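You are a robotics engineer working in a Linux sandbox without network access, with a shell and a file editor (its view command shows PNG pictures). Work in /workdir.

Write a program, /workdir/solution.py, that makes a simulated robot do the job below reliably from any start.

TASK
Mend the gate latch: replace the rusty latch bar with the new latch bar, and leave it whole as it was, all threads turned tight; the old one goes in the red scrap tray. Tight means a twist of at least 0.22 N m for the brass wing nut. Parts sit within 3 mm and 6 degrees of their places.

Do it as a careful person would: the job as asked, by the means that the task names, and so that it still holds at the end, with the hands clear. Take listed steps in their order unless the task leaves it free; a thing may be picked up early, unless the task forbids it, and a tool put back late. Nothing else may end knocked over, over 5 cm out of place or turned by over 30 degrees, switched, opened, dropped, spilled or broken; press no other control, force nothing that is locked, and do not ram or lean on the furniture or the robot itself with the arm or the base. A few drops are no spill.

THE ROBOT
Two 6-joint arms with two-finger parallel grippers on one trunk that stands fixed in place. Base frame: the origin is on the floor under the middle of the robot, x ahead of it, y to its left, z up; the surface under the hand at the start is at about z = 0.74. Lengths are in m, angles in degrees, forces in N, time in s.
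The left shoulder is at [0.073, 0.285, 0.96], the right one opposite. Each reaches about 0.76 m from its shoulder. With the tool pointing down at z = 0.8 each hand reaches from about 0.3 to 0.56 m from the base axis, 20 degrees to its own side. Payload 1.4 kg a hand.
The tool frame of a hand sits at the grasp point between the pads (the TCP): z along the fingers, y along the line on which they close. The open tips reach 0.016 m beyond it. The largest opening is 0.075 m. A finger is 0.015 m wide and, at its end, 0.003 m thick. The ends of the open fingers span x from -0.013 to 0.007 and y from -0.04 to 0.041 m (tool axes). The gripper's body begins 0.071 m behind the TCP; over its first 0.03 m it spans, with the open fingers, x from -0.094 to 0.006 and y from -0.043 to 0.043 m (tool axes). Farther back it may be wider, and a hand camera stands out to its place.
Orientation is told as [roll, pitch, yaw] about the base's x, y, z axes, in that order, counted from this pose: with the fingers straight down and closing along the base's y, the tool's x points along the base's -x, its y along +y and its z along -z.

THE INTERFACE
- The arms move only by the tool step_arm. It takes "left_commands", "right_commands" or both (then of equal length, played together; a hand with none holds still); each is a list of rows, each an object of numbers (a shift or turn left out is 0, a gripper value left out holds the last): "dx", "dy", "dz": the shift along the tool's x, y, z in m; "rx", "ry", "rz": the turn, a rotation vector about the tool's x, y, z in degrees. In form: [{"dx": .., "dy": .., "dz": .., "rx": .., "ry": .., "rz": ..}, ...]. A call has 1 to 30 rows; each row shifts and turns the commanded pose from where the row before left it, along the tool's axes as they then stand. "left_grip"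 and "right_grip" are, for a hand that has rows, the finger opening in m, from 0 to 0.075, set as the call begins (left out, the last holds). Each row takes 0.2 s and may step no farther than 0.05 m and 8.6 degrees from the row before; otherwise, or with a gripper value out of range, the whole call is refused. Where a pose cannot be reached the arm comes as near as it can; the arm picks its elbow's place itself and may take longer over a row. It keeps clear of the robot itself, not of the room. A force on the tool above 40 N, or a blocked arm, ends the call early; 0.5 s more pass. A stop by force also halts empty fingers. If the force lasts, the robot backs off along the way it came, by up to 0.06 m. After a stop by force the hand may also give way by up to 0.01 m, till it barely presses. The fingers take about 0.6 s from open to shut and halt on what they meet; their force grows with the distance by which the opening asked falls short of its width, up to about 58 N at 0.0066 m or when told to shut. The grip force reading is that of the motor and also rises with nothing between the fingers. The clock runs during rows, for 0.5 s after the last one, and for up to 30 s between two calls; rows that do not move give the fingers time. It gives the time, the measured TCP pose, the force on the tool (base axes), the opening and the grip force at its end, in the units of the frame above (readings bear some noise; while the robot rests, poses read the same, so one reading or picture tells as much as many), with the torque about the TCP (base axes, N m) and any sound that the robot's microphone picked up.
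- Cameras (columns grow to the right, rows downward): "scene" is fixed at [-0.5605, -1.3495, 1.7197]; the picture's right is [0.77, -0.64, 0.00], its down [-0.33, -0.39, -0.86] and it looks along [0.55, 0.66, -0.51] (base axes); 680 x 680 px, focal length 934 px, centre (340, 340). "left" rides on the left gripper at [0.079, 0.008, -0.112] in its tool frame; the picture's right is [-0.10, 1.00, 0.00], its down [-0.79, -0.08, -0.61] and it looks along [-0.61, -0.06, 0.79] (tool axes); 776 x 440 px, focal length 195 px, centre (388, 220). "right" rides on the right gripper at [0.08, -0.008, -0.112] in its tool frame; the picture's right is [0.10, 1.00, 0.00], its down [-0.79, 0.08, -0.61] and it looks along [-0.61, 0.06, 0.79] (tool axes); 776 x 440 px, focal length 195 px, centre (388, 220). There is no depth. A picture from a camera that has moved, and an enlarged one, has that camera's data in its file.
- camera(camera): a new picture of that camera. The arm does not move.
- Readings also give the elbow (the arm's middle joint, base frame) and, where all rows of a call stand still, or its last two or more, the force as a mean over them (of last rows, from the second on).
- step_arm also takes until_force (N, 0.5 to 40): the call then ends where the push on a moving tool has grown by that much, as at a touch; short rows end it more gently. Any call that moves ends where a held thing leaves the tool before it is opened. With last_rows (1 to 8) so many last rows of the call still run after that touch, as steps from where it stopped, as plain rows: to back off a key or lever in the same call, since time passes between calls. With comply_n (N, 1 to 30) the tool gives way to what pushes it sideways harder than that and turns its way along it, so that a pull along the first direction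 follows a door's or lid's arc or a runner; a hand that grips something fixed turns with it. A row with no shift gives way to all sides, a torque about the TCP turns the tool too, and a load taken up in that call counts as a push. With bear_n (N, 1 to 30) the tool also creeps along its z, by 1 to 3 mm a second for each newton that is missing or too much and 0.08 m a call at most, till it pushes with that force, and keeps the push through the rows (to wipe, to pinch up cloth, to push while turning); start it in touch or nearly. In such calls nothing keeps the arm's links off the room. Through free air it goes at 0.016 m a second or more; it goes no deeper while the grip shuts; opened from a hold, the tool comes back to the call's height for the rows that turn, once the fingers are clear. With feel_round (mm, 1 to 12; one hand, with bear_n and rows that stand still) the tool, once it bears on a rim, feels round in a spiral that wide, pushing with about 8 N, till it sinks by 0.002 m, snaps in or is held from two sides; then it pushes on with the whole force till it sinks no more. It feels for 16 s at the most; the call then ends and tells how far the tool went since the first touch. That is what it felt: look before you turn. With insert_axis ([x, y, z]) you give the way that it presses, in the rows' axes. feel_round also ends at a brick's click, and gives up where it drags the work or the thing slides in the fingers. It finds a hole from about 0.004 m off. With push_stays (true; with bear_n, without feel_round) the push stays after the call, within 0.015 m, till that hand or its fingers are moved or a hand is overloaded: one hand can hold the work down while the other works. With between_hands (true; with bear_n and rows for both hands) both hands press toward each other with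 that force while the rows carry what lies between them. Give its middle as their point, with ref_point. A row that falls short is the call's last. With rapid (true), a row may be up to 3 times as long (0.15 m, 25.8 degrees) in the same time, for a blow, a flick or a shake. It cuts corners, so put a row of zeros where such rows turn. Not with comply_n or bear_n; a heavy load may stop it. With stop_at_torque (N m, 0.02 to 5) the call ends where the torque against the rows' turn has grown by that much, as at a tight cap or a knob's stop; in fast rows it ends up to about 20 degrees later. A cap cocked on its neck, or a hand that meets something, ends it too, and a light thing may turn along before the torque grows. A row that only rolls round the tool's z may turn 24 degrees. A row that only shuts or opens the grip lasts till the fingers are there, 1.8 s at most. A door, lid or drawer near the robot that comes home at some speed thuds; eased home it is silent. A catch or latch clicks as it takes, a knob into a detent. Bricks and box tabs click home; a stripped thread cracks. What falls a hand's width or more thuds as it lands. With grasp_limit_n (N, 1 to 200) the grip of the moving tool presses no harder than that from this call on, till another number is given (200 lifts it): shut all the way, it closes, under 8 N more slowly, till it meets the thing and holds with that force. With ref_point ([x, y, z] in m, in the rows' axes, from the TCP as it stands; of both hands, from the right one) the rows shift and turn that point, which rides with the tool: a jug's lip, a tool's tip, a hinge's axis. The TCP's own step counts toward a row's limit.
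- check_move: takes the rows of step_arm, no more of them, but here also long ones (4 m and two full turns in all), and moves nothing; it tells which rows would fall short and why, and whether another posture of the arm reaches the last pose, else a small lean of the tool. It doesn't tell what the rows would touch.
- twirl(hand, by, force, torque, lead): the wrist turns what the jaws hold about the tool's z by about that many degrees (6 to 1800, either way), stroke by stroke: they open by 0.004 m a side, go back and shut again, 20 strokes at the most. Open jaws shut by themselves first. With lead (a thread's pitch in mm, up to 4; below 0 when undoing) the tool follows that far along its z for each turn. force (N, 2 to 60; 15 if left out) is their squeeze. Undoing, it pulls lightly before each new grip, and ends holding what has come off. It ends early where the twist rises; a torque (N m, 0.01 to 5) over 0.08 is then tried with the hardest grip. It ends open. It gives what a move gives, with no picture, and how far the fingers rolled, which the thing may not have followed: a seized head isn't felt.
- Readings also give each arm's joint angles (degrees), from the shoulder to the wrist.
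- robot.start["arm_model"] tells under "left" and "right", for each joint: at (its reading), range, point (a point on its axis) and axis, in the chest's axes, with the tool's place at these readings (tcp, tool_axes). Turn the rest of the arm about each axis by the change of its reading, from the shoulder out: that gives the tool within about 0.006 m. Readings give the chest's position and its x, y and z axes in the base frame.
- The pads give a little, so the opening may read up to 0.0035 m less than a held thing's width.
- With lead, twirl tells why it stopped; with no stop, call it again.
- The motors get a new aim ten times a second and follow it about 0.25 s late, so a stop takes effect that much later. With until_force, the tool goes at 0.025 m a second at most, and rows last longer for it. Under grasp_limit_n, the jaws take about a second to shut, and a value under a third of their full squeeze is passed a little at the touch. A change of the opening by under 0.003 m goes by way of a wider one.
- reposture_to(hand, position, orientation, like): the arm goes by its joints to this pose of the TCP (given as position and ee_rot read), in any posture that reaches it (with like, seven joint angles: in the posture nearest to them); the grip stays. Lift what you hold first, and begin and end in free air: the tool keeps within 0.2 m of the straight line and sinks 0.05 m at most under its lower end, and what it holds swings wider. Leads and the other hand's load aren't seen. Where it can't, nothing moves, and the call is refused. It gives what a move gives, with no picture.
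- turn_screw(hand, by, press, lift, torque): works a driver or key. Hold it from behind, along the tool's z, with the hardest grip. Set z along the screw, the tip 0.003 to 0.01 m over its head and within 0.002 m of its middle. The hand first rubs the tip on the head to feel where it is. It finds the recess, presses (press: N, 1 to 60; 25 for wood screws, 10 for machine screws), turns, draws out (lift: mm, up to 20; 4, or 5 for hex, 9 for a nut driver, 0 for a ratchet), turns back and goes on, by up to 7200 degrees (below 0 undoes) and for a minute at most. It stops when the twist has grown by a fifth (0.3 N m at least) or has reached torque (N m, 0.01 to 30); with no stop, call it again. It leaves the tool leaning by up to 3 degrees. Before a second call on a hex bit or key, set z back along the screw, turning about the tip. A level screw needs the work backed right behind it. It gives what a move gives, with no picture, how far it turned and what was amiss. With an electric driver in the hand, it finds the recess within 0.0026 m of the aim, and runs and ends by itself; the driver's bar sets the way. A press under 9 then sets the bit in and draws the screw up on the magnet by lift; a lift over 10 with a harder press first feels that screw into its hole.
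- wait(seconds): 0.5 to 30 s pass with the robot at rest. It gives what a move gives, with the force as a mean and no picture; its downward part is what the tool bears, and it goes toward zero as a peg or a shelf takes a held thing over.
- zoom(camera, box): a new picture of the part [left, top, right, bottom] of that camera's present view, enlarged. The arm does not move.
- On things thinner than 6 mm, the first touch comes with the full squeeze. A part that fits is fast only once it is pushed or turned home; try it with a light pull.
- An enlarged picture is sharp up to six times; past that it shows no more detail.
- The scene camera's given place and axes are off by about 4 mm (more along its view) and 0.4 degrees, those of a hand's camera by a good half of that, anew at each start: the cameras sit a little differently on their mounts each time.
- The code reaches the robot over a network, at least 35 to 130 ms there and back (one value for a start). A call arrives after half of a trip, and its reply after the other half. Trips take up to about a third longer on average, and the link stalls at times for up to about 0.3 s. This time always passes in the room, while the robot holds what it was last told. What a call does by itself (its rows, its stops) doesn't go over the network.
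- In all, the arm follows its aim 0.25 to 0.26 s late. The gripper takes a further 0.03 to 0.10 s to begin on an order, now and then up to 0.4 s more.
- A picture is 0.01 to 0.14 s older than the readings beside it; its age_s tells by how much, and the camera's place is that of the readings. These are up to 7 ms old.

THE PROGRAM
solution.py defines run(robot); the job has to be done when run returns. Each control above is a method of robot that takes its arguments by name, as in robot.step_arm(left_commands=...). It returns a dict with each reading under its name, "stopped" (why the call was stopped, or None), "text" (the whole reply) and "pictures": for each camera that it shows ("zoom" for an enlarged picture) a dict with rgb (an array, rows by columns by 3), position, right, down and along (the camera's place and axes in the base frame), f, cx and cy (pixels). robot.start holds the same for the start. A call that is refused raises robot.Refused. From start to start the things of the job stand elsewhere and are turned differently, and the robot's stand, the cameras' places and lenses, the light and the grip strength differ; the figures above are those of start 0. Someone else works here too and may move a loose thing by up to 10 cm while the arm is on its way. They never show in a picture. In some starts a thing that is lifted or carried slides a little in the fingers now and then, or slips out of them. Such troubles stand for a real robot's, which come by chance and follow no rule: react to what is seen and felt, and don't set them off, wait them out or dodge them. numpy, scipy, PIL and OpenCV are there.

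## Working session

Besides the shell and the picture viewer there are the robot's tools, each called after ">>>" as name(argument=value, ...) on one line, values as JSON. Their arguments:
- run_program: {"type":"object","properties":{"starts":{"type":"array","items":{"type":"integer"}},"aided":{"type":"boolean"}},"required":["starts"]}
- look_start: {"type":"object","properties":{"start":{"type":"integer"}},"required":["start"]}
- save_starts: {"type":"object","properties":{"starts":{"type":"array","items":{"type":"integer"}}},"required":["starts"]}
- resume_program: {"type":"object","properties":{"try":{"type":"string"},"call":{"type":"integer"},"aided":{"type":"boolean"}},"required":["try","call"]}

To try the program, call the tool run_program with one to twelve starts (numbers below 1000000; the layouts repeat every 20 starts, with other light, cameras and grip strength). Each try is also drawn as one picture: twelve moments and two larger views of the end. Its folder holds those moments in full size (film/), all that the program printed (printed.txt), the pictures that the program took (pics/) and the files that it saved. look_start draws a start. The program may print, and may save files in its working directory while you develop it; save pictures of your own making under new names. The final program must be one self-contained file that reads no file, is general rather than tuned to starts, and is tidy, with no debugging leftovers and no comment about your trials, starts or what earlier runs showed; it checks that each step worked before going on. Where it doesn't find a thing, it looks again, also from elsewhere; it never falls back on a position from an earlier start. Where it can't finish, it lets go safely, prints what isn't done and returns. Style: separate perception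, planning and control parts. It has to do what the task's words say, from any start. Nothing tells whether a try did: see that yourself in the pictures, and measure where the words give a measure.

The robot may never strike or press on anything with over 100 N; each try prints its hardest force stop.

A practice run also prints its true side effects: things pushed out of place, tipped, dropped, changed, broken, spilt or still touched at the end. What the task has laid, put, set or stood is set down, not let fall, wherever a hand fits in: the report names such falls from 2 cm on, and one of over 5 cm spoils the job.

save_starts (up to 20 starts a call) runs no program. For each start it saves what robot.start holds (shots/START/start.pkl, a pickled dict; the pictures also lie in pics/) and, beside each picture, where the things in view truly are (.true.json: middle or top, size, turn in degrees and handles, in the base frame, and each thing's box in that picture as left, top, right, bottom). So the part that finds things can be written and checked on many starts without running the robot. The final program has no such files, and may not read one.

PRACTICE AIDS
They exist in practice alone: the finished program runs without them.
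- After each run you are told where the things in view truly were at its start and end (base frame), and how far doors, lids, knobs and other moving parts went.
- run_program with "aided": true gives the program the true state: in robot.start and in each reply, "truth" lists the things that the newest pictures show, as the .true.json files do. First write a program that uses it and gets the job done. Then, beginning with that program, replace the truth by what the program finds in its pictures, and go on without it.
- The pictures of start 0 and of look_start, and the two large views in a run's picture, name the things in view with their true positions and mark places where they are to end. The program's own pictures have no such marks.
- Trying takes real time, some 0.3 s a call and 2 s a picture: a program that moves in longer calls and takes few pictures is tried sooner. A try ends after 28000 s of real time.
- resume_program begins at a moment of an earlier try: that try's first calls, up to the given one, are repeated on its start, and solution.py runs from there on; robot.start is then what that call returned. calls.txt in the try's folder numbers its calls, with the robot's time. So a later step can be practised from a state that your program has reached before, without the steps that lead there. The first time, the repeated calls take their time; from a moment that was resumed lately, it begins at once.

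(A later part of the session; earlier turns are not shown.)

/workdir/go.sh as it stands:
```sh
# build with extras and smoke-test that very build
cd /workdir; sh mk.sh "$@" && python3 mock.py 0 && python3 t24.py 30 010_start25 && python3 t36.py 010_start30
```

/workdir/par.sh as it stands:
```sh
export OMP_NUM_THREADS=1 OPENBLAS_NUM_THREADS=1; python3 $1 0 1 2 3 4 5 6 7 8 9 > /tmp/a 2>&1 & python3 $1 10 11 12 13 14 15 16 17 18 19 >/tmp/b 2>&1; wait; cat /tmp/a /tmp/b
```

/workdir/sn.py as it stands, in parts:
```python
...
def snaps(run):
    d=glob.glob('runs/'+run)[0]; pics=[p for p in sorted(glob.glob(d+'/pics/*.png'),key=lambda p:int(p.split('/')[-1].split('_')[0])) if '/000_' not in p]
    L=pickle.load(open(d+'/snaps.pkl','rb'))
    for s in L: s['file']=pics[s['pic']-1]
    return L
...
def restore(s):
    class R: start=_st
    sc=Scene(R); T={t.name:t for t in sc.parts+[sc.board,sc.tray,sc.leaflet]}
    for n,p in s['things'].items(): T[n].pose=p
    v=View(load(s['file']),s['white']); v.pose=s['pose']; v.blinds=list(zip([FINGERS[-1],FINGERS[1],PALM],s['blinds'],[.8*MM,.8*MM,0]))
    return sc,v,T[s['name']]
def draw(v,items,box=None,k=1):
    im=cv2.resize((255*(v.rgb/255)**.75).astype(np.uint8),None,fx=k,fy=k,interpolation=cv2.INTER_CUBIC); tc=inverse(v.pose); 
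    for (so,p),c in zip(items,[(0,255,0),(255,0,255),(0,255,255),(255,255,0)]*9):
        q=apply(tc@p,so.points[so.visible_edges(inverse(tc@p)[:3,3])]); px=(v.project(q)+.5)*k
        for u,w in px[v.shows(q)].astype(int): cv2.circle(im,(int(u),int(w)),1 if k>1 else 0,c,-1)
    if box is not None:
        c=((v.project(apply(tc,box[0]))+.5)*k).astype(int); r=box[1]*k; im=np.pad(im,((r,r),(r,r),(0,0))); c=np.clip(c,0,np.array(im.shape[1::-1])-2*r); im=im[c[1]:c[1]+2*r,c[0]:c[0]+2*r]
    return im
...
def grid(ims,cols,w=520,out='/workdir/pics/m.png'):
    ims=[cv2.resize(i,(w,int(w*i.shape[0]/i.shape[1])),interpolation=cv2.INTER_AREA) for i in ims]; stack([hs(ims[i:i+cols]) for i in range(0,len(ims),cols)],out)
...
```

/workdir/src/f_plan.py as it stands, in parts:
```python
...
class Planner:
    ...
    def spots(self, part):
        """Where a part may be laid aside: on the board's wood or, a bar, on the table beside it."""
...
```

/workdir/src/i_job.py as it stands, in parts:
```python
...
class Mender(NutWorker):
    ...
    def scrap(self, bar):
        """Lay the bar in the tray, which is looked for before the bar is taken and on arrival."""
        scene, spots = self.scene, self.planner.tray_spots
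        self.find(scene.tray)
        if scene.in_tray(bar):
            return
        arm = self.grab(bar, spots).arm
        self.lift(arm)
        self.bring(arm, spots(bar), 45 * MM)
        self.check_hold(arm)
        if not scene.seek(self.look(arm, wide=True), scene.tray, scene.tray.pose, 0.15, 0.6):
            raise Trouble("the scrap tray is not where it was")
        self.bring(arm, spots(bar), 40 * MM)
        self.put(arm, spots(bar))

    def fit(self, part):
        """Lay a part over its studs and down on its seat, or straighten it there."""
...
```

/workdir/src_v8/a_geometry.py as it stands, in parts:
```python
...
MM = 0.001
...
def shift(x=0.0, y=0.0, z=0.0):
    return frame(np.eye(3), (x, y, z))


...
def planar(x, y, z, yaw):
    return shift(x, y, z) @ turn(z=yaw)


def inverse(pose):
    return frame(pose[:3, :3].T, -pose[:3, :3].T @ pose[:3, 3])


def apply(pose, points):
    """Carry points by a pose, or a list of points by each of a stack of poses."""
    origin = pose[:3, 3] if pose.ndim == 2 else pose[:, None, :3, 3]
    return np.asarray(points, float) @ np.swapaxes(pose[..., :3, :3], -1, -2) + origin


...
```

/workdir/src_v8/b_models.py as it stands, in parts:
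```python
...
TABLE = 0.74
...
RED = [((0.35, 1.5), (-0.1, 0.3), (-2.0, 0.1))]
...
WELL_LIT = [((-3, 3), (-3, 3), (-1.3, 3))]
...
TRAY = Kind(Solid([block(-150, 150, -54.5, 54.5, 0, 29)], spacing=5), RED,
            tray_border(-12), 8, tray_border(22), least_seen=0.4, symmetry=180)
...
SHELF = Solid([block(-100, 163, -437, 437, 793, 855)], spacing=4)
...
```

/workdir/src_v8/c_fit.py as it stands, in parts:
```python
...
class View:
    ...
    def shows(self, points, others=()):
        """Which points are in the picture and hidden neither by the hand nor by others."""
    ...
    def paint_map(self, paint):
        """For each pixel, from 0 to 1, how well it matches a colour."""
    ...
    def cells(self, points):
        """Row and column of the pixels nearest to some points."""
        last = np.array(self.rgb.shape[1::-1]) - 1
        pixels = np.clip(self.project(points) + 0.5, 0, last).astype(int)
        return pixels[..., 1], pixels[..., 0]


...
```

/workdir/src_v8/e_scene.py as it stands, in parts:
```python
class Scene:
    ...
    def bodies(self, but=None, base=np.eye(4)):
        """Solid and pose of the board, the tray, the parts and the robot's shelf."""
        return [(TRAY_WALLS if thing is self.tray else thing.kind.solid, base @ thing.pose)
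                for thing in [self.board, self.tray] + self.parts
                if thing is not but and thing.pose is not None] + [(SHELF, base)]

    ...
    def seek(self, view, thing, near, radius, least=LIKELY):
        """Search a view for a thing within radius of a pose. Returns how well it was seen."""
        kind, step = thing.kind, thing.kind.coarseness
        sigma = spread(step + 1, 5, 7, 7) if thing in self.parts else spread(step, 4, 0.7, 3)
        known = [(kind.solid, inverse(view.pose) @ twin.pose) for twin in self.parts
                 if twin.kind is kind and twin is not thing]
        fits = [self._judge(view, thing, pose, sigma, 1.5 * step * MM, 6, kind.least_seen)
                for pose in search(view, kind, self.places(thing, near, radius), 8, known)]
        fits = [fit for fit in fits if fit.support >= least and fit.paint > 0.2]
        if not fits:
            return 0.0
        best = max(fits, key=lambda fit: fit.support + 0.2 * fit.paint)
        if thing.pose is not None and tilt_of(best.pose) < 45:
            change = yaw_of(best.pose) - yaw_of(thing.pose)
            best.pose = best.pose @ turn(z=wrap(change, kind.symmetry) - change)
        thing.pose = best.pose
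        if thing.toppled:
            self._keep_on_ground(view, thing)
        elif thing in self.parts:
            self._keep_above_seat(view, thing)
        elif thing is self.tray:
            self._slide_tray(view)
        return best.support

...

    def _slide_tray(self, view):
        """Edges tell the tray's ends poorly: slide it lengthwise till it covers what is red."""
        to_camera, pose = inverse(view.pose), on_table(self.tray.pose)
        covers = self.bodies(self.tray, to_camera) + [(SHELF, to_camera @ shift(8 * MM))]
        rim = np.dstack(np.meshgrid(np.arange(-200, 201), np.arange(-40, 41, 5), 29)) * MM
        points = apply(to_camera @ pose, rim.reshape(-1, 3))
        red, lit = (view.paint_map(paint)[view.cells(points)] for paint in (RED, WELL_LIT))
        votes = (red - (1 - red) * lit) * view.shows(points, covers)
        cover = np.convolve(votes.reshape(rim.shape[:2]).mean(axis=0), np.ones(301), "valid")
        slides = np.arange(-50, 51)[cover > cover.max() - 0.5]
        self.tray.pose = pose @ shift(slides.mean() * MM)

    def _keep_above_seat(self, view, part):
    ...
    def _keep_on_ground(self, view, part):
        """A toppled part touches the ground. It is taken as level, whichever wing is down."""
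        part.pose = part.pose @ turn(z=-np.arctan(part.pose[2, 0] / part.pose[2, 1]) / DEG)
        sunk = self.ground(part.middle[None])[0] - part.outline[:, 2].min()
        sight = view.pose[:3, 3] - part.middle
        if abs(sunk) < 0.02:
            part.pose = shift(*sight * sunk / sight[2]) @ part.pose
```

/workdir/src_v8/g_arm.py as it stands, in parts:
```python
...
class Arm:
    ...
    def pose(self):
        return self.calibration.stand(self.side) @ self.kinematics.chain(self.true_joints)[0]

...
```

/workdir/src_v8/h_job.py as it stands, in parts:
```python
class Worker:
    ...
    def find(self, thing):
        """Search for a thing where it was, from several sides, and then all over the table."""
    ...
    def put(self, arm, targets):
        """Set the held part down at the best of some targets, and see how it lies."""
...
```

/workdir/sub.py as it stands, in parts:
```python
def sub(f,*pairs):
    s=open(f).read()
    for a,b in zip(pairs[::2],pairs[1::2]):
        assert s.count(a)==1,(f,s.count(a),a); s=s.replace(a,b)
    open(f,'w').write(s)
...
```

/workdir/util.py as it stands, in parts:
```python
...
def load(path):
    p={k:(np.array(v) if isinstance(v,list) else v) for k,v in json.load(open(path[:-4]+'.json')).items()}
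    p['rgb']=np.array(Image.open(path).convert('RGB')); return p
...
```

```bash
cd /workdir && cat > t67.py <<'E'
from sn import *
import sn
ims=[]
def cover(sc,view,pose):
    to_camera=inverse(view.pose)
    covers = sc.bodies(sc.tray, to_camera) + [(SHELF, to_camera @ shift(8 * MM))]
    rim = np.dstack(np.meshgrid(np.arange(-200, 201), np.arange(-40, 41, 5), 29)) * MM
    points = apply(to_camera @ pose, rim.reshape(-1, 3))
    red, lit = (view.paint_map(paint)[view.cells(points)] for paint in (RED, WELL_LIT))
    votes = (red - (1 - red) * lit) * view.shows(points, covers)
    c = np.convolve(votes.reshape(rim.shape[:2]).mean(axis=0), np.ones(301), "valid"); return (c-c.max())[::10]
for run in ['021_start99']+[d.split('/')[1] for d in sorted(glob.glob('runs/01[5-7]_start*'))]:
    try: L=pickle.load(open(f'runs/{run}/snaps.pkl','rb'))
    except Exception: continue
    pics=[p for p in sorted(glob.glob(f'runs/{run}/pics/*.png'),key=lambda p:int(p.split('/')[-1].split('_')[0])) if '/000_' not in p]
    T=[s for s in L if s['name']=='scrap tray']
    for i,s in enumerate(T):
        s['file']=pics[s['pic']-1+2*(run[:3]=='021')]
        t=[t for t in s['truth'] if t['name']=='red scrap tray' and 'centre' in t]
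        if not t or not s['ok']: continue
        e=(s['after'][0,3]-t[0]['centre'][0])*1e3
        if abs(e)>5:
            sc,v,th=restore(s); P=planar(*t[0]['centre'][:2],TABLE,0)
            print(run,i,s['n'],round(e,1),cover(sc,v,P))
            if abs(e)>7.4: ims.append(draw(v,[(TRAY.solid,s['after'])]))
grid(ims,2,700)
E
python3 t67.py
```

```text
021_start99 4 122 -36.5 [-0.  -0.  -0.  -0.  -0.  -0.  -0.  -0.  -0.  -0.1 -5.8]
015_start76 0 16 6.0 [ -7.4  -3.7  -1.2  -0.1  -0.   -0.   -0.   -0.   -0.   -7.2 -17.8]
016_start82 1 323 6.3 [-56.1 -46.1 -36.1 -26.1 -16.1  -6.1  -3.  -13.  -23.  -33.  -43. ]
016_start87 1 355 7.5 [-56.8 -46.8 -36.8 -26.8 -16.8  -6.8  -2.4 -12.4 -24.1 -43.6 -63.6]
016_start89 0 16 7.3 [-11.6  -6.8  -3.3  -1.    0.   -0.   -0.   -0.4  -1.   -9.6 -20.5]
016_start92 0 16 -5.7 [-33.3 -23.7 -15.1  -7.7  -1.6  -2.5  -6.1  -8.5  -9.6 -19.8 -29.8]
017_start116 0 16 13.1 [-14.4  -8.9  -4.8  -1.9  -0.3  -0.   -0.   -0.   -0.   -6.  -16. ]
017_start116 1 384 5.6 [-53.5 -44.1 -34.7 -24.7 -14.9  -4.9  -4.4 -14.4 -24.4 -34.4 -41.1]
017_start116 2 398 8.1 [-18.9 -14.7 -11.1  -8.   -5.4  -2.7  -0.4  -3.9  -8.  -12.8 -18.6]
```

View /workdir/pics/m.png

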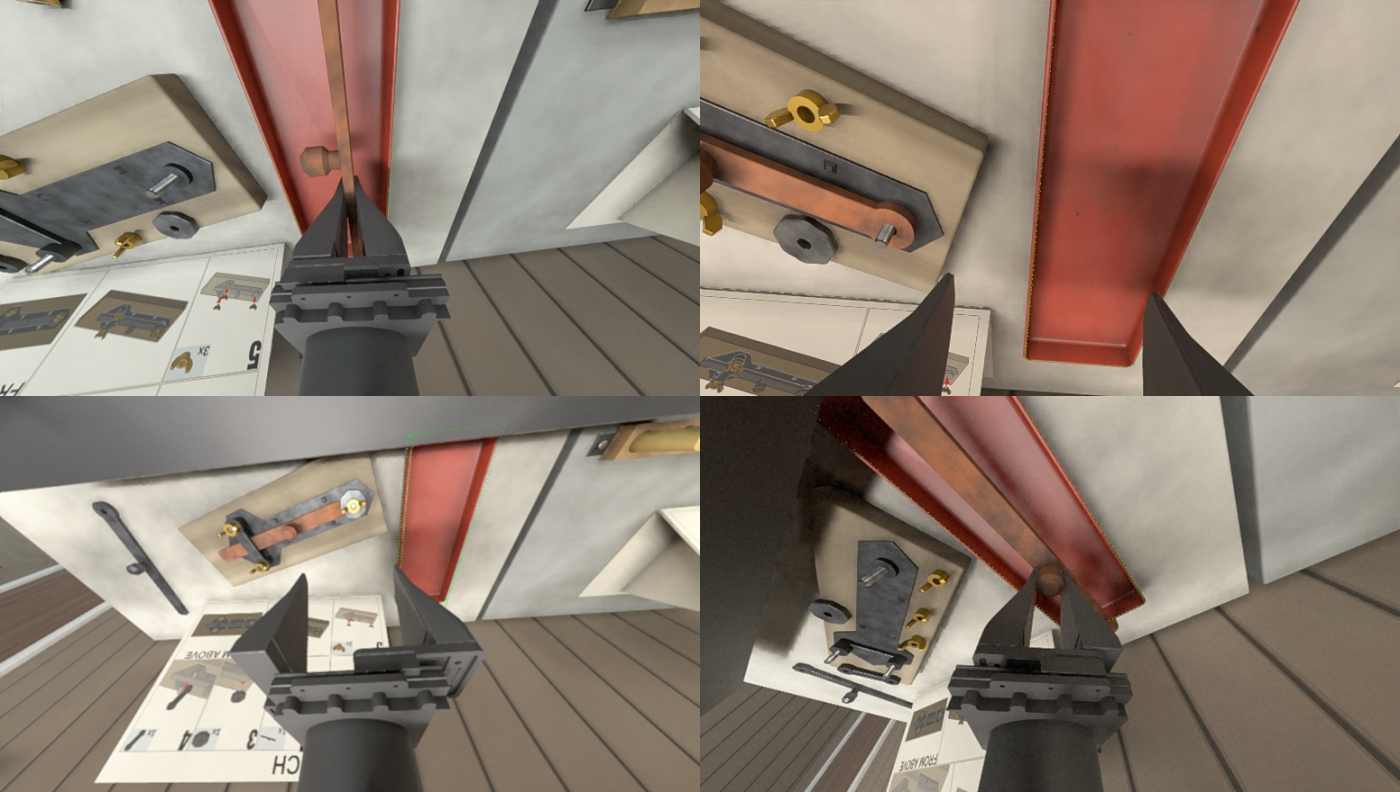

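```bash
cd /workdir && cat > e.py <<'E'
from sub import *
sub('src/e_scene.py',
'''        thing.pose = best.pose
        if thing.toppled:
            self._keep_on_ground(view, thing)
        elif thing in self.parts:''','''        before, thing.pose = thing.pose, best.pose
        if thing.toppled:
            self._keep_on_ground(view, thing)
        elif thing in self.parts:''',
'self._slide_tray(view)\n','self._slide_tray(view, before)\n',
'''    def _slide_tray(self, view):
        """Edges tell the tray's ends poorly: slide it lengthwise till it covers what is red."""
''','''    def _slide_tray(self, view, before):
        """Edges tell the tray's ends poorly: slide it lengthwise till it covers what is red.

        Where its ends are hidden, it stays as near as may be to where it was seen before."""
''',
'np.arange(-200, 201), np.arange(-40, 41, 5), 29','np.arange(-250, 251), np.arange(-40, 41, 5), 29',
'''        slides = np.arange(-50, 51)[cover > cover.max() - 0.5]
        self.tray.pose = pose @ shift(slides.mean() * MM)
''','''        slides = np.arange(-100, 101)[cover > cover.max() - 1] * MM
        wanted = slides.mean() if before is None else (inverse(pose) @ before)[0, 3]
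        self.tray.pose = pose @ shift(np.clip(wanted, slides.min(), slides.max()))
''')
sub('src/i_job.py',
'''        """Lay the bar in the tray, which is looked for before the bar is taken and on arrival."""
''','''        """Lay the bar in the tray, which is looked for beforehand, on arrival and afterwards."""
''',
'''        self.put(arm, spots(bar))
''','''        self.put(arm, spots(bar))
        self.find(scene.tray)
''')
E
python3 e.py; awk 'length>100{print FILENAME": "FNR": "$0}' src/*.py; sh go.sh | cut -c1-80
cat > t68.py <<'E'
from sn import *
out=[]
for run in sys.argv[1:]:
    L=pickle.load(open(f'runs/{run}/snaps.pkl','rb'))
    pics=[p for p in sorted(glob.glob(f'runs/{run}/pics/*.png'),key=lambda p:int(p.split('/')[-1].split('_')[0])) if '/000_' not in p]
    r=[];prev=None
    for i,s in enumerate([s for s in L if s['name']=='scrap tray']):
        s['file']=pics[s['pic']-1+2*(run[:3]=='021')]
        t=[t for t in s['truth'] if t['name']=='red scrap tray' and 'centre' in t]
        sc,v,th=restore(s); th.pose=prev; ok=sc.seek(v,th,*s['args']); prev=th.pose
        if t: r.append(f"{(s['after'][0,3]-t[0]['centre'][0])*1e3:.0f}>{(th.pose[0,3]-t[0]['centre'][0])*1e3:.0f}")
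    print(run[:3]+run[9:],*r)
E
sh p2.sh t68.py 021_start99 $(cd runs; ls -d 01[67]_start*) | paste - - - -
```

```text
0 OK 1144s p175 cpu17 (-0.21, 508) [] {'The pivot wing nut took a twist of 0.46 
010_start25 [-0.1 -2.2 -0.3] 1 1 1 2 1 1 2 S1 2 2 2 1 2 1 2 1
      [-0.3  0.4 -0.1 -0.2  0.1  2.2] [-0.2  0.2  0.2 -1.2 -0.8 -0.5]
010_start30 13 0.98 [-1.6  5.4  0. ] old [ 6.8  6.6 -9.7]
02199 1>1 -0>1 -0>1 -1>0 -37>0	01682 4>3 6>6 4>6	01686 2>2 -1>1 0>1	01688 -3>-3 0>-1 -1>-1
01690 -2>-2 -2>-2 -4>-2	01694 -1>-0 4>2 1>2	01699 4>4 0>1 1>1	017104 3>2 1>1 0>1
017111 4>4 1>2 2>2	017116 13>11 6>6 8>6	01757 -1>-1 4>3 1>2	01787 0>0 1>0 -2>-1
01799 3>3 -0>1 -1>0 0>0	01680 -0>-1 3>2 2>2	01683 -1>-1 -3>-3 -1>-2	01687 0>-0 8>6 1>2
01689 7>7 -0>1 -5>-4	01692 -6>-6 0>-1 -1>-1	01695 -1>-1 1>0 0>0	0171 -2>-2 -3>-2 0>-2
017105 1>2 0>1 -0>1	017113 1>0 -3>-2 1>-0	01735 1>1 1>1 2>1	01783 -1>-1 -2>-1 -2>-1
01790 -1>-1 -2>-1 -2>-1			
```

```bash
cd /workdir
cp -r src src_v9; ADD=40 SLIP=.01 MOVE=1 TO=300 timeout 560 sh par.sh mock.py 2>&1 | cut -c1-32 | paste - - - - ; sh go.sh | cut -c1-60; tail -3 solution.py; cp solution.py solution_022.py
```

```text
40 OK 1158s p180 cpu20 (-0.41, 4	41 OK 1216s p187 cpu51 (-0.18, 7	42 OK 1199s p186 cpu66 (-0.65, 5	43 OK 1182s p182 cpu21 (-0.2, 51
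44 OK 1160s p181 cpu20 (-0.13, 4	45 OK 1243s p203 cpu24 (-0.15, 6	46 OK 1133s p175 cpu19 (-0.15, 5	47 OK 1162s p181 cpu19 (-0.17, 6
48 OK 1158s p181 cpu20 (-0.09, 6	49 OK 1379s p232 cpu23 (-0.2, 61	50 OK 1341s p211 cpu40 (-0.14, 6	51 OK 1139s p176 cpu21 (-0.2, 63
52 OK 1305s p211 cpu54 (-0.2, 73	53 OK 1167s p180 cpu37 (-0.28, 5	54 OK 1162s p181 cpu20 (-0.26, 5	55 OK 1169s p183 cpu22 (-0.17, 6
56 OK 1301s p218 cpu22 (-0.27, 5	57 OK 1160s p182 cpu19 (-0.14, 6	58 OK 1169s p183 cpu18 (-0.17, 5	59 OK 1189s p183 cpu32 (-0.23, 6
0 OK 1144s p175 cpu17 (-0.21, 508) [] {'The pivot wing nut t
010_start25 [-0.1 -2.2 -0.3] 1 1 1 2 1 1 2 S1 2 2 2 1 2 1 2 
      [-0.3  0.4 -0.1 -0.2  0.1  2.2] [-0.2  0.2  0.2 -1.2 -
010_start30 13 0.98 [-1.6  5.4  0. ] old [ 6.8  6.6 -9.7]

def run(robot):
    Mender(robot).mend()
```

>>> run_program(starts=[132,133,134,135,136,137,138,139,142,145,150,152])

```text
start 132: the program ran to its end; ended at 1242 s after 951 calls; force stops 0; side effects: none; picture: runs/022_start132/film.png
truly, at the start (base frame, m): latch board middle [0.251, -0.141, 0.772], turned -63.0 degrees; new latch bar middle [0.255, -0.462, 0.758], turned -64.0 degrees; iron rosette middle [0.195, -0.029, 0.789], turned -63.0 degrees; guide strap middle [0.276, -0.19, 0.79], turned 27.0 degrees; brass wing nut middle [0.195, -0.029, 0.803], turned -63.0 degrees; brass wing nut middle [0.245, -0.205, 0.805], turned -63.0 degrees; brass wing nut middle [0.306, -0.175, 0.805], turned -63.0 degrees; rusty latch bar middle [0.247, -0.132, 0.795], turned -63.0 degrees; red scrap tray top [0.29, 0.115, 0.744], turned -90.0 degrees; gate latch leaflet middle [0.466, -0.181, 0.888], turned -92.0 degrees; red scrap tray middle [0.29, 0.115, 0.755], turned -90.0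 degrees; beeswax candle middle [0.185, 0.364, 0.783], turned -90.0 degrees; beeswax candle middle [0.185, 0.412, 0.783], turned -90.0 degrees
truly, at the end (base frame, m): latch board middle [0.268, -0.14, 0.772], turned -65.0 degrees; new latch bar middle [0.263, -0.131, 0.795], turned -65.0 degrees; iron rosette middle [0.214, -0.027, 0.789], turned -65.0 degrees; guide strap middle [0.291, -0.19, 0.79], turned 25.0 degrees; brass wing nut middle [0.215, -0.027, 0.803], turned -79.0 degrees; brass wing nut middle [0.261, -0.204, 0.805], turned -28.0 degrees; brass wing nut middle [0.322, -0.175, 0.805], turned -23.0 degrees; rusty latch bar middle [0.296, 0.123, 0.762], turned 0.0 degrees; red scrap tray top [0.29, 0.115, 0.744], turned -90.0 degrees; beeswax candle middle [0.185, 0.364, 0.783], turned -90.0 degrees; beeswax candle middle [0.185, 0.412, 0.783], turned -90.0 degrees; beeswax candle middle [0.185, 0.46, 0.783], turned -90.0 degrees; beeswax candle middle [0.185, 0.508, 0.783], turned -90.0 degrees; red scrap tray middle [0.29, 0.115, 0.755], turned -90.0 degrees; beeswax candle middle [0.185, 0.556, 0.783], turned -90.0 degrees; iron ball middle [0.055, 0.485, 0.76], turned -90.0 degrees
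truly, parts that move: bench light switch turns from -12 (shut) to 12 (open) degrees: 12 at the start, 12 to 12 on the way, 12 at the end
Setback: the near wing nut has slipped out of the fingers.
The pivot wing nut took a twist of 0.56 N m.
The near wing nut took a twist of 0.61 N m.
The far wing nut took a twist of 0.42 N m.
The gate latch is mended.

start 133: the program ran to its end; ended at 1156 s after 805 calls; force stops 0; side effects: none; picture: runs/022_start133/film.png
truly, at the start (base frame, m): latch board middle [0.43, -0.139, 0.772], turned -92.0 degrees; new latch bar middle [0.404, -0.409, 0.758], turned 0.0 degrees; iron rosette middle [0.435, -0.014, 0.789], turned -92.0 degrees; guide strap middle [0.428, -0.194, 0.79], turned -2.0 degrees; brass wing nut middle [0.435, -0.014, 0.803], turned -92.0 degrees; brass wing nut middle [0.394, -0.193, 0.805], turned -92.0 degrees; brass wing nut middle [0.462, -0.195, 0.805], turned -92.0 degrees; rusty latch bar middle [0.431, -0.129, 0.795], turned -92.0 degrees; red scrap tray top [0.44, 0.165, 0.744], turned -90.0 degrees; red scrap tray middle [0.44, 0.165, 0.755], turned -90.0 degrees; gate latch leaflet middle [0.619, -0.127, 0.888], turned -94.0 degrees; beeswax candle middle [0.335, 0.414, 0.783], turned -90.0 degrees; beeswax candle middle [0.335, 0.462, 0.783], turned -90.0 degrees; brass spacer middle [0.205, 0.45, 0.757], turned -90.0 degrees; beeswax candle middle [0.335, 0.51, 0.783], turned -90.0 degrees
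truly, at the end (base frame, m): latch board middle [0.429, -0.14, 0.772], turned -92.0 degrees; new latch bar middle [0.43, -0.129, 0.795], turned -92.0 degrees; iron rosette middle [0.433, -0.015, 0.789], turned -92.0 degrees; guide strap middle [0.427, -0.194, 0.79], turned -1.0 degrees; brass wing nut middle [0.432, -0.015, 0.803], turned 162.0 degrees; brass wing nut middle [0.393, -0.194, 0.805], turned -28.0 degrees; brass wing nut middle [0.461, -0.196, 0.805], turned 63.0 degrees; rusty latch bar middle [0.437, 0.165, 0.762], turned 0.0 degrees; red scrap tray top [0.44, 0.165, 0.744], turned -90.0 degrees; beeswax candle middle [0.335, 0.414, 0.783], turned -90.0 degrees; beeswax candle middle [0.335, 0.462, 0.783], turned -90.0 degrees; brass spacer middle [0.205, 0.45, 0.757], turned -90.0 degrees; brass candle cup middle [0.128, 0.45, 0.757], turned -90.0 degrees; beeswax candle middle [0.335, 0.51, 0.783], turned -90.0 degrees; iron ball middle [0.205, 0.535, 0.76], turned -90.0 degrees; brass candle cup middle [0.06, 0.415, 0.757], turned -90.0 degrees
Setback: the new bar is not where it was.
The pivot wing nut took a twist of 0.39 N m.
The near wing nut took a twist of 0.47 N m.
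The far wing nut took a twist of 0.39 N m.
The gate latch is mended.

start 134: the program ran to its end; ended at 1127 s after 771 calls; force stops 0; side effects: none; picture: runs/022_start134/film.png
truly, at the start (base frame, m): latch board middle [0.383, -0.186, 0.772], turned -92.0 degrees; new latch bar middle [0.476, -0.507, 0.758], turned -12.0 degrees; iron rosette middle [0.387, -0.061, 0.789], turned -92.0 degrees; guide strap middle [0.381, -0.241, 0.79], turned -2.0 degrees; brass wing nut middle [0.387, -0.061, 0.803], turned -92.0 degrees; brass wing nut middle [0.347, -0.24, 0.805], turned -92.0 degrees; brass wing nut middle [0.415, -0.242, 0.805], turned -92.0 degrees; rusty latch bar middle [0.383, -0.176, 0.795], turned -92.0 degrees; red scrap tray top [0.39, 0.065, 0.744], turned -90.0 degrees; gate latch leaflet middle [0.543, -0.224, 0.888], turned -90.0 degrees; red scrap tray middle [0.39, 0.065, 0.755], turned -90.0 degrees; beeswax candle middle [0.285, 0.314, 0.783], turned -90.0 degrees; beeswax candle middle [0.285, 0.362, 0.783], turned -90.0 degrees; brass spacer middle [0.155, 0.35, 0.757], turned -90.0 degrees; beeswax candle middle [0.285, 0.41, 0.783], turned -90.0 degrees; beeswax candle middle [0.285, 0.458, 0.783], turned -90.0 degrees
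truly, at the end (base frame, m): latch board middle [0.383, -0.187, 0.772], turned -92.0 degrees; new latch bar middle [0.383, -0.177, 0.795], turned -92.0 degrees; iron rosette middle [0.388, -0.063, 0.789], turned -91.0 degrees; guide strap middle [0.38, -0.242, 0.79], turned -2.0 degrees; brass wing nut middle [0.387, -0.062, 0.803], turned 160.0 degrees; brass wing nut middle [0.347, -0.241, 0.805], turned -28.0 degrees; brass wing nut middle [0.415, -0.243, 0.805], turned -33.0 degrees; rusty latch bar middle [0.392, 0.064, 0.762], turned -180.0 degrees; red scrap tray top [0.39, 0.065, 0.744], turned -90.0 degrees; beeswax candle middle [0.285, 0.41, 0.783], turned -90.0 degrees; beeswax candle middle [0.285, 0.458, 0.783], turned -90.0 degrees; beeswax candle middle [0.285, 0.506, 0.783], turned -90.0 degrees; red scrap tray middle [0.39, 0.065, 0.755], turned -90.0 degrees; candlestick foot middle [0.19, 0.655, 0.819], turned -90.0 degrees; candlestick leaflet middle [0.479, 0.655, 0.873], turned -90.0 degrees; gate latch leaflet middle [0.543, -0.224, 0.888], turned -90.0 degrees
The pivot wing nut took a twist of 0.52 N m.
The near wing nut took a twist of 0.48 N m.
The far wing nut took a twist of 0.50 N m.
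The gate latch is mended.

start 135: the program ran to its end; ended at 1186 s after 781 calls; force stops 0; side effects: none; picture: runs/022_start135/film.png
truly, at the start (base frame, m): latch board middle [0.271, -0.155, 0.772], turned -108.0 degrees; new latch bar middle [0.309, -0.512, 0.758], turned -25.0 degrees; iron rosette middle [0.309, -0.035, 0.789], turned -108.0 degrees; guide strap middle [0.255, -0.207, 0.79], turned -18.0 degrees; brass wing nut middle [0.309, -0.035, 0.803], turned -108.0 degrees; brass wing nut middle [0.222, -0.197, 0.805], turned -108.0 degrees; brass wing nut middle [0.287, -0.217, 0.805], turned -108.0 degrees; rusty latch bar middle [0.274, -0.145, 0.795], turned -108.0 degrees; red scrap tray top [0.29, 0.115, 0.744], turned -90.0 degrees; gate latch leaflet middle [0.473, -0.198, 0.888], turned -91.0 degrees; red scrap tray middle [0.29, 0.115, 0.755], turned -90.0 degrees; beeswax candle middle [0.185, 0.364, 0.783], turned -90.0 degrees; beeswax candle middle [0.185, 0.412, 0.783], turned -90.0 degrees
truly, at the end (base frame, m): latch board middle [0.272, -0.155, 0.772], turned -107.0 degrees; new latch bar middle [0.274, -0.144, 0.795], turned -107.0 degrees; iron rosette middle [0.309, -0.035, 0.789], turned -107.0 degrees; guide strap middle [0.256, -0.206, 0.79], turned -17.0 degrees; brass wing nut middle [0.309, -0.035, 0.803], turned 174.0 degrees; brass wing nut middle [0.223, -0.197, 0.805], turned 63.0 degrees; brass wing nut middle [0.288, -0.217, 0.805], turned 58.0 degrees; rusty latch bar middle [0.299, 0.117, 0.762], turned -180.0 degrees; red scrap tray top [0.29, 0.115, 0.744], turned -90.0 degrees; beeswax candle middle [0.185, 0.364, 0.783], turned -90.0 degrees; red scrap tray middle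 [0.29, 0.115, 0.755], turned -90.0 degrees; gate latch leaflet middle [0.473, -0.198, 0.888], turned -91.0 degrees; candlestick leaflet middle [0.378, 0.705, 0.873], turned -90.0 degrees
Setback: no arm has room to take the new bar.
The pivot wing nut took a twist of 0.47 N m.
The near wing nut took a twist of 0.40 N m.
The far wing nut took a twist of 0.42 N m.
The gate latch is mended.

start 136: the program ran to its end; ended at 1262 s after 911 calls; force stops 0; side effects: none; picture: runs/022_start136/film.png
truly, at the start (base frame, m): latch board middle [0.253, -0.139, 0.772], turned -74.0 degrees; new latch bar middle [0.316, -0.45, 0.758], turned -7.0 degrees; iron rosette middle [0.22, -0.019, 0.789], turned -74.0 degrees; guide strap middle [0.268, -0.192, 0.79], turned 16.0 degrees; brass wing nut middle [0.22, -0.019, 0.803], turned -74.0 degrees; brass wing nut middle [0.235, -0.201, 0.805], turned -74.0 degrees; brass wing nut middle [0.301, -0.183, 0.805], turned -74.0 degrees; rusty latch bar middle [0.251, -0.129, 0.795], turned -74.0 degrees; red scrap tray top [0.29, 0.115, 0.744], turned -90.0 degrees; gate latch leaflet middle [0.475, -0.182, 0.888], turned -92.0 degrees; red scrap tray middle [0.29, 0.115, 0.755], turned -90.0 degrees; beeswax candle middle [0.185, 0.364, 0.783], turned -90.0 degrees; beeswax candle middle [0.185, 0.412, 0.783], turned -90.0 degrees
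truly, at the end (base frame, m): latch board middle [0.253, -0.141, 0.772], turned -74.0 degrees; new latch bar middle [0.249, -0.131, 0.795], turned -75.0 degrees; iron rosette middle [0.219, -0.019, 0.789], turned -75.0 degrees; guide strap middle [0.267, -0.194, 0.79], turned 16.0 degrees; brass wing nut middle [0.235, -0.203, 0.805], turned -117.0 degrees; brass wing nut middle [0.301, -0.184, 0.805], turned -24.0 degrees; rusty latch bar middle [0.299, 0.116, 0.762], turned 0.0 degrees; red scrap tray top [0.29, 0.115, 0.744], turned -90.0 degrees; beeswax candle middle [0.185, 0.364, 0.783], turned -90.0 degrees; beeswax candle middle [0.185, 0.412, 0.783], turned -90.0 degrees; beeswax candle middle [0.185, 0.46, 0.783], turned -90.0 degrees; beeswax candle middle [0.185, 0.508, 0.783], turned -90.0 degrees; red scrap tray middle [0.29, 0.115, 0.755], turned -90.0 degrees; beeswax candle middle [0.185, 0.556, 0.783], turned -90.0 degrees; brass candle cup middle [-0.09, 0.365, 0.757], turned -90.0 degrees; candlestick leaflet middle [0.379, 0.705, 0.873], turned -90.0 degrees
Setback: the rosette is not where it was.
Setback: the pivot wing nut is not as it was left.
The pivot wing nut took a twist of 0.57 N m.
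The near wing nut took a twist of 0.43 N m.
The far wing nut took a twist of 0.56 N m.
The gate latch is mended.

start 137: the program ran to its end; ended at 1118 s after 752 calls; force stops 0; side effects: none; picture: runs/022_start137/film.png
truly, at the start (base frame, m): latch board middle [0.408, -0.137, 0.772], turned -82.0 degrees; new latch bar middle [0.404, -0.405, 0.758], turned 23.0 degrees; iron rosette middle [0.39, -0.013, 0.789], turned -82.0 degrees; guide strap middle [0.415, -0.192, 0.79], turned 8.0 degrees; brass wing nut middle [0.39, -0.013, 0.803], turned -82.0 degrees; brass wing nut middle [0.382, -0.196, 0.805], turned -82.0 degrees; brass wing nut middle [0.449, -0.187, 0.805], turned -82.0 degrees; rusty latch bar middle [0.406, -0.127, 0.795], turned -82.0 degrees; red scrap tray top [0.44, 0.115, 0.744], turned -90.0 degrees; gate latch leaflet middle [0.625, -0.198, 0.888], turned -89.0 degrees; red scrap tray middle [0.44, 0.115, 0.755], turned -90.0 degrees; beeswax candle middle [0.335, 0.364, 0.783], turned -90.0 degrees; beeswax candle middle [0.335, 0.412, 0.783], turned -90.0 degrees; brass spacer middle [0.205, 0.4, 0.757], turned -90.0 degrees; beeswax candle middle [0.335, 0.46, 0.783], turned -90.0 degrees
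truly, at the end (base frame, m): latch board middle [0.407, -0.137, 0.772], turned -82.0 degrees; new latch bar middle [0.405, -0.127, 0.795], turned -82.0 degrees; iron rosette middle [0.39, -0.014, 0.789], turned -82.0 degrees; guide strap middle [0.415, -0.192, 0.79], turned 8.0 degrees; brass wing nut middle [0.39, -0.013, 0.803], turned 170.0 degrees; brass wing nut middle [0.381, -0.196, 0.805], turned -31.0 degrees; brass wing nut middle [0.448, -0.187, 0.805], turned -119.0 degrees; rusty latch bar middle [0.439, 0.116, 0.762], turned 0.0 degrees; red scrap tray top [0.44, 0.115, 0.744], turned -90.0 degrees; beeswax candle middle [0.335, 0.364, 0.783], turned -90.0 degrees; beeswax candle middle [0.335, 0.412, 0.783], turned -90.0 degrees; brass spacer middle [0.205, 0.4, 0.757], turned -90.0 degrees; beeswax candle middle [0.335, 0.46, 0.783], turned -90.0 degrees; brass candle cup middle [0.128, 0.4, 0.757], turned -90.0 degrees; iron ball middle [0.205, 0.485, 0.76], turned -90.0 degrees; beeswax candle middle [0.335, 0.508, 0.783], turned -90.0 degrees
The pivot wing nut took a twist of 0.46 N m.
The near wing nut took a twist of 0.45 N m.
The far wing nut took a twist of 0.46 N m.
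The gate latch is mended.

start 138: the program ran to its end; ended at 1115 s after 765 calls; force stops 0; side effects: none; picture: runs/022_start138/film.png
truly, at the start (base frame, m): latch board middle [0.356, -0.249, 0.772], turned -95.0 degrees; new latch bar middle [0.368, -0.482, 0.758], turned -12.0 degrees; iron rosette middle [0.367, -0.125, 0.789], turned -95.0 degrees; guide strap middle [0.351, -0.304, 0.79], turned -5.0 degrees; brass wing nut middle [0.367, -0.125, 0.803], turned -95.0 degrees; brass wing nut middle [0.317, -0.301, 0.805], turned -95.0 degrees; brass wing nut middle [0.385, -0.307, 0.805], turned -95.0 degrees; rusty latch bar middle [0.357, -0.239, 0.795], turned -95.0 degrees; red scrap tray top [0.39, 0.065, 0.744], turned -90.0 degrees; red scrap tray middle [0.39, 0.065, 0.755], turned -90.0 degrees; gate latch leaflet middle [0.574, -0.225, 0.888], turned -90.0 degrees; beeswax candle middle [0.285, 0.314, 0.783], turned -90.0 degrees; beeswax candle middle [0.285, 0.362, 0.783], turned -90.0 degrees
truly, at the end (base frame, m): latch board middle [0.355, -0.249, 0.772], turned -95.0 degrees; new latch bar middle [0.355, -0.238, 0.795], turned -95.0 degrees; iron rosette middle [0.366, -0.125, 0.789], turned -95.0 degrees; guide strap middle [0.35, -0.304, 0.79], turned -5.0 degrees; brass wing nut middle [0.366, -0.125, 0.803], turned 156.0 degrees; brass wing nut middle [0.316, -0.301, 0.805], turned -27.0 degrees; brass wing nut middle [0.384, -0.307, 0.805], turned -29.0 degrees; rusty latch bar middle [0.393, 0.067, 0.762], turned 180.0 degrees; red scrap tray top [0.39, 0.065, 0.744], turned -90.0 degrees; beeswax candle middle [0.285, 0.314, 0.783], turned -90.0 degrees; red scrap tray middle [0.39,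 0.065, 0.755], turned -90.0 degrees; candlestick leaflet middle [0.479, 0.655, 0.873], turned -90.0 degrees; gate latch leaflet middle [0.574, -0.225, 0.888], turned -90.0 degrees
The pivot wing nut took a twist of 0.46 N m.
The near wing nut took a twist of 0.49 N m.
The far wing nut took a twist of 0.43 N m.
The gate latch is mended.

start 139: the program ran to its end; ended at 1133 s after 778 calls; force stops 0; side effects: none; picture: runs/022_start139/film.png
truly, at the start (base frame, m): latch board middle [0.352, -0.045, 0.772], turned -79.0 degrees; new latch bar middle [0.338, -0.357, 0.758], turned -11.0 degrees; iron rosette middle [0.328, 0.077, 0.789], turned -79.0 degrees; guide strap middle [0.363, -0.099, 0.79], turned 11.0 degrees; brass wing nut middle [0.328, 0.077, 0.803], turned -79.0 degrees; brass wing nut middle [0.329, -0.106, 0.805], turned -79.0 degrees; brass wing nut middle [0.396, -0.093, 0.805], turned -79.0 degrees; rusty latch bar middle [0.35, -0.035, 0.795], turned -79.0 degrees; red scrap tray top [0.34, 0.215, 0.744], turned -90.0 degrees; red scrap tray middle [0.34, 0.215, 0.755], turned -90.0 degrees; gate latch leaflet middle [0.528, -0.088, 0.888], turned -89.0 degrees; beeswax candle middle [0.235, 0.464, 0.783], turned -90.0 degrees; beeswax candle middle [0.235, 0.512, 0.783], turned -90.0 degrees
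truly, at the end (base frame, m): latch board middle [0.353, -0.045, 0.772], turned -79.0 degrees; new latch bar middle [0.351, -0.035, 0.795], turned -79.0 degrees; iron rosette middle [0.328, 0.077, 0.789], turned -79.0 degrees; guide strap middle [0.364, -0.099, 0.79], turned 12.0 degrees; brass wing nut middle [0.328, 0.077, 0.803], turned 7.0 degrees; brass wing nut middle [0.33, -0.106, 0.805], turned -14.0 degrees; brass wing nut middle [0.397, -0.092, 0.805], turned -14.0 degrees; rusty latch bar middle [0.335, 0.217, 0.762], turned 0.0 degrees; red scrap tray top [0.34, 0.215, 0.744], turned -90.0 degrees; beeswax candle middle [0.235, 0.464, 0.783], turned -90.0 degrees; red scrap tray middle [0.34, 0.215, 0.755], turned -90.0 degrees; beeswax candle middle [0.235, 0.512, 0.783], turned -90.0 degrees; beeswax candle middle [0.235, 0.56, 0.783], turned -90.0 degrees; beeswax candle middle [0.235, 0.608, 0.783], turned -90.0 degrees; iron ball middle [0.105, 0.585, 0.76], turned -90.0 degrees; beeswax candle middle [0.235, 0.656, 0.783], turned -90.0 degrees
The pivot wing nut took a twist of 0.39 N m.
The near wing nut took a twist of 0.44 N m.
The far wing nut took a twist of 0.50 N m.
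The gate latch is mended.

start 142: the program ran to its end; ended at 1126 s after 752 calls; force stops 0; side effects: none; picture: runs/022_start142/film.png
truly, at the start (base frame, m): latch board middle [0.337, -0.157, 0.772], turned -87.0 degrees; new latch bar middle [0.318, -0.444, 0.758], turned -6.0 degrees; iron rosette middle [0.331, -0.032, 0.789], turned -87.0 degrees; guide strap middle [0.34, -0.212, 0.79], turned 3.0 degrees; brass wing nut middle [0.331, -0.032, 0.803], turned -87.0 degrees; brass wing nut middle [0.306, -0.213, 0.805], turned -87.0 degrees; brass wing nut middle [0.374, -0.21, 0.805], turned -87.0 degrees; rusty latch bar middle [0.337, -0.147, 0.795], turned -87.0 degrees; red scrap tray top [0.34, 0.115, 0.744], turned -90.0 degrees; gate latch leaflet middle [0.498, -0.186, 0.888], turned -93.0 degrees; red scrap tray middle [0.34, 0.115, 0.755], turned -90.0 degrees; beeswax candle middle [0.235, 0.364, 0.783], turned -90.0 degrees; beeswax candle middle [0.235, 0.412, 0.783], turned -90.0 degrees; beeswax candle middle [0.235, 0.46, 0.783], turned -90.0 degrees
truly, at the end (base frame, m): latch board middle [0.337, -0.157, 0.772], turned -87.0 degrees; new latch bar middle [0.336, -0.146, 0.795], turned -87.0 degrees; iron rosette middle [0.331, -0.032, 0.789], turned 93.0 degrees; guide strap middle [0.34, -0.212, 0.79], turned 4.0 degrees; brass wing nut middle [0.33, -0.032, 0.803], turned -5.0 degrees; brass wing nut middle [0.306, -0.213, 0.805], turned -33.0 degrees; brass wing nut middle [0.374, -0.21, 0.805], turned -29.0 degrees; rusty latch bar middle [0.34, 0.113, 0.762], turned -179.0 degrees; red scrap tray top [0.34, 0.115, 0.744], turned -90.0 degrees; beeswax candle middle [0.235, 0.364, 0.783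], turned -90.0 degrees; beeswax candle middle [0.235, 0.412, 0.783], turned -90.0 degrees; red scrap tray middle [0.34, 0.115, 0.755], turned -90.0 degrees; gate latch leaflet middle [0.498, -0.186, 0.888], turned -93.0 degrees; candlestick leaflet middle [0.429, 0.705, 0.873], turned -90.0 degrees; candlestick foot middle [0.14, 0.705, 0.819], turned -90.0 degrees
The pivot wing nut took a twist of 0.46 N m.
The near wing nut took a twist of 0.57 N m.
The far wing nut took a twist of 0.43 N m.
The gate latch is mended.

start 145: the program ran to its end; ended at 1301 s after 930 calls; force stops 0; side effects: none; picture: runs/022_start145/film.png
truly, at the start (base frame, m): latch board middle [0.265, -0.156, 0.772], turned -116.0 degrees; new latch bar middle [0.267, -0.396, 0.758], turned 5.0 degrees; iron rosette middle [0.32, -0.043, 0.789], turned -116.0 degrees; guide strap middle [0.24, -0.205, 0.79], turned -26.0 degrees; brass wing nut middle [0.32, -0.043, 0.803], turned -116.0 degrees; brass wing nut middle [0.21, -0.19, 0.805], turned -116.0 degrees; brass wing nut middle [0.271, -0.22, 0.805], turned -116.0 degrees; rusty latch bar middle [0.269, -0.147, 0.795], turned -116.0 degrees; red scrap tray top [0.29, 0.115, 0.744], turned -90.0 degrees; gate latch leaflet middle [0.474, -0.175, 0.888], turned -90.0 degrees; red scrap tray middle [0.29, 0.115, 0.755], turned -90.0 degrees; beeswax candle middle [0.185, 0.364, 0.783], turned -90.0 degrees; beeswax candle middle [0.185, 0.412, 0.783], turned -90.0 degrees
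truly, at the end (base frame, m): latch board middle [0.263, -0.156, 0.772], turned -116.0 degrees; new latch bar middle [0.268, -0.147, 0.795], turned -116.0 degrees; iron rosette middle [0.318, -0.044, 0.789], turned -116.0 degrees; guide strap middle [0.239, -0.206, 0.79], turned -26.0 degrees; brass wing nut middle [0.318, -0.044, 0.803], turned -11.0 degrees; brass wing nut middle [0.209, -0.191, 0.805], turned -75.0 degrees; brass wing nut middle [0.27, -0.221, 0.805], turned 64.0 degrees; rusty latch bar middle [0.299, 0.116, 0.762], turned 180.0 degrees; red scrap tray top [0.29, 0.115, 0.744], turned -90.0 degrees; red scrap tray middle [0.29, 0.115, 0.755], turned -90.0 degrees; brass candle cup middle [-0.09, 0.365, 0.757], turned -90.0 degrees; brass candle cup middle [-0.09, 0.435, 0.757], turned -90.0 degrees; candlestick leaflet middle [0.379, 0.705, 0.873], turned -90.0 degrees; gate latch leaflet middle [0.474, -0.175, 0.888], turned -90.0 degrees; brass candle cup middle [-0.09, 0.505, 0.757], turned -90.0 degrees
Setback: the new bar has slipped out of the fingers.
The pivot wing nut took a twist of 0.50 N m.
The near wing nut took a twist of 0.45 N m.
The far wing nut took a twist of 0.44 N m.
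The gate latch is mended.

start 150: the program ran to its end; ended at 1260 s after 914 calls; force stops 0; side effects: none; picture: runs/022_start150/film.png
truly, at the start (base frame, m): latch board middle [0.241, -0.116, 0.772], turned -112.0 degrees; new latch bar middle [0.314, -0.42, 0.758], turned -37.0 degrees; iron rosette middle [0.287, 0.001, 0.789], turned -112.0 degrees; guide strap middle [0.221, -0.167, 0.79], turned -22.0 degrees; brass wing nut middle [0.287, 0.001, 0.803], turned -112.0 degrees; brass wing nut middle [0.189, -0.154, 0.805], turned -112.0 degrees; brass wing nut middle [0.252, -0.179, 0.805], turned -112.0 degrees; rusty latch bar middle [0.245, -0.106, 0.795], turned -112.0 degrees; red scrap tray top [0.29, 0.215, 0.744], turned -90.0 degrees; gate latch leaflet middle [0.467, -0.081, 0.888], turned -85.0 degrees; red scrap tray middle [0.29, 0.215, 0.755], turned -90.0 degrees
truly, at the end (base frame, m): latch board middle [0.256, -0.116, 0.772], turned -113.0 degrees; new latch bar middle [0.259, -0.106, 0.795], turned -113.0 degrees; iron rosette middle [0.304, 0.001, 0.789], turned -113.0 degrees; guide strap middle [0.234, -0.165, 0.79], turned -23.0 degrees; brass wing nut middle [0.304, 0.0, 0.803], turned 1.0 degrees; brass wing nut middle [0.203, -0.153, 0.805], turned -69.0 degrees; brass wing nut middle [0.266, -0.179, 0.805], turned -21.0 degrees; rusty latch bar middle [0.299, 0.229, 0.762], turned 179.0 degrees; red scrap tray top [0.29, 0.215, 0.744], turned -90.0 degrees; red scrap tray middle [0.29, 0.215, 0.755], turned -90.0 degrees
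The pivot wing nut took a twist of 0.41 N m.
The near wing nut took a twist of 0.40 N m.
The far wing nut took a twist of 0.39 N m.
The gate latch is mended.

start 152: the program ran to its end; ended at 1289 s after 961 calls; force stops 0; side effects: none; picture: runs/022_start152/film.png
truly, at the start (base frame, m): latch board middle [0.251, -0.141, 0.772], turned -63.0 degrees; new latch bar middle [0.255, -0.462, 0.758], turned -64.0 degrees; iron rosette middle [0.195, -0.029, 0.789], turned -63.0 degrees; guide strap middle [0.276, -0.19, 0.79], turned 27.0 degrees; brass wing nut middle [0.195, -0.029, 0.803], turned -63.0 degrees; brass wing nut middle [0.245, -0.205, 0.805], turned -63.0 degrees; brass wing nut middle [0.306, -0.175, 0.805], turned -63.0 degrees; rusty latch bar middle [0.247, -0.132, 0.795], turned -63.0 degrees; red scrap tray top [0.29, 0.115, 0.744], turned -90.0 degrees; red scrap tray middle [0.29, 0.115, 0.755], turned -90.0 degrees; gate latch leaflet middle [0.466, -0.181, 0.888], turned -92.0 degrees; beeswax candle middle [0.185, 0.364, 0.783], turned -90.0 degrees; beeswax candle middle [0.185, 0.412, 0.783], turned -90.0 degrees
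truly, at the end (base frame, m): latch board middle [0.268, -0.14, 0.772], turned -66.0 degrees; new latch bar middle [0.263, -0.131, 0.795], turned -65.0 degrees; iron rosette middle [0.216, -0.027, 0.789], turned -66.0 degrees; guide strap middle [0.29, -0.191, 0.79], turned 24.0 degrees; brass wing nut middle [0.216, -0.026, 0.803], turned 26.0 degrees; brass wing nut middle [0.259, -0.204, 0.805], turned -28.0 degrees; brass wing nut middle [0.321, -0.176, 0.805], turned -21.0 degrees; rusty latch bar middle [0.299, 0.122, 0.762], turned 0.0 degrees; red scrap tray top [0.29, 0.115, 0.744], turned -90.0 degrees; beeswax candle middle [0.185, 0.364, 0.783], turned -90.0 degrees; beeswax candle middle [0.185, 0.412, 0.783], turned -90.0 degrees; beeswax candle middle [0.185, 0.46, 0.783], turned -90.0 degrees; beeswax candle middle [0.185, 0.508, 0.783], turned -90.0 degrees; red scrap tray middle [0.29, 0.115, 0.755], turned -90.0 degrees; beeswax candle middle [0.185, 0.556, 0.783], turned -90.0 degrees; gate latch leaflet middle [0.466, -0.181, 0.888], turned -92.0 degrees
Setback: the rosette is not where it was.
Setback: the pivot wing nut is not as it was left.
The pivot wing nut took a twist of 0.56 N m.
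The near wing nut took a twist of 0.45 N m.
The far wing nut took a twist of 0.40 N m.
The gate latch is mended.
```

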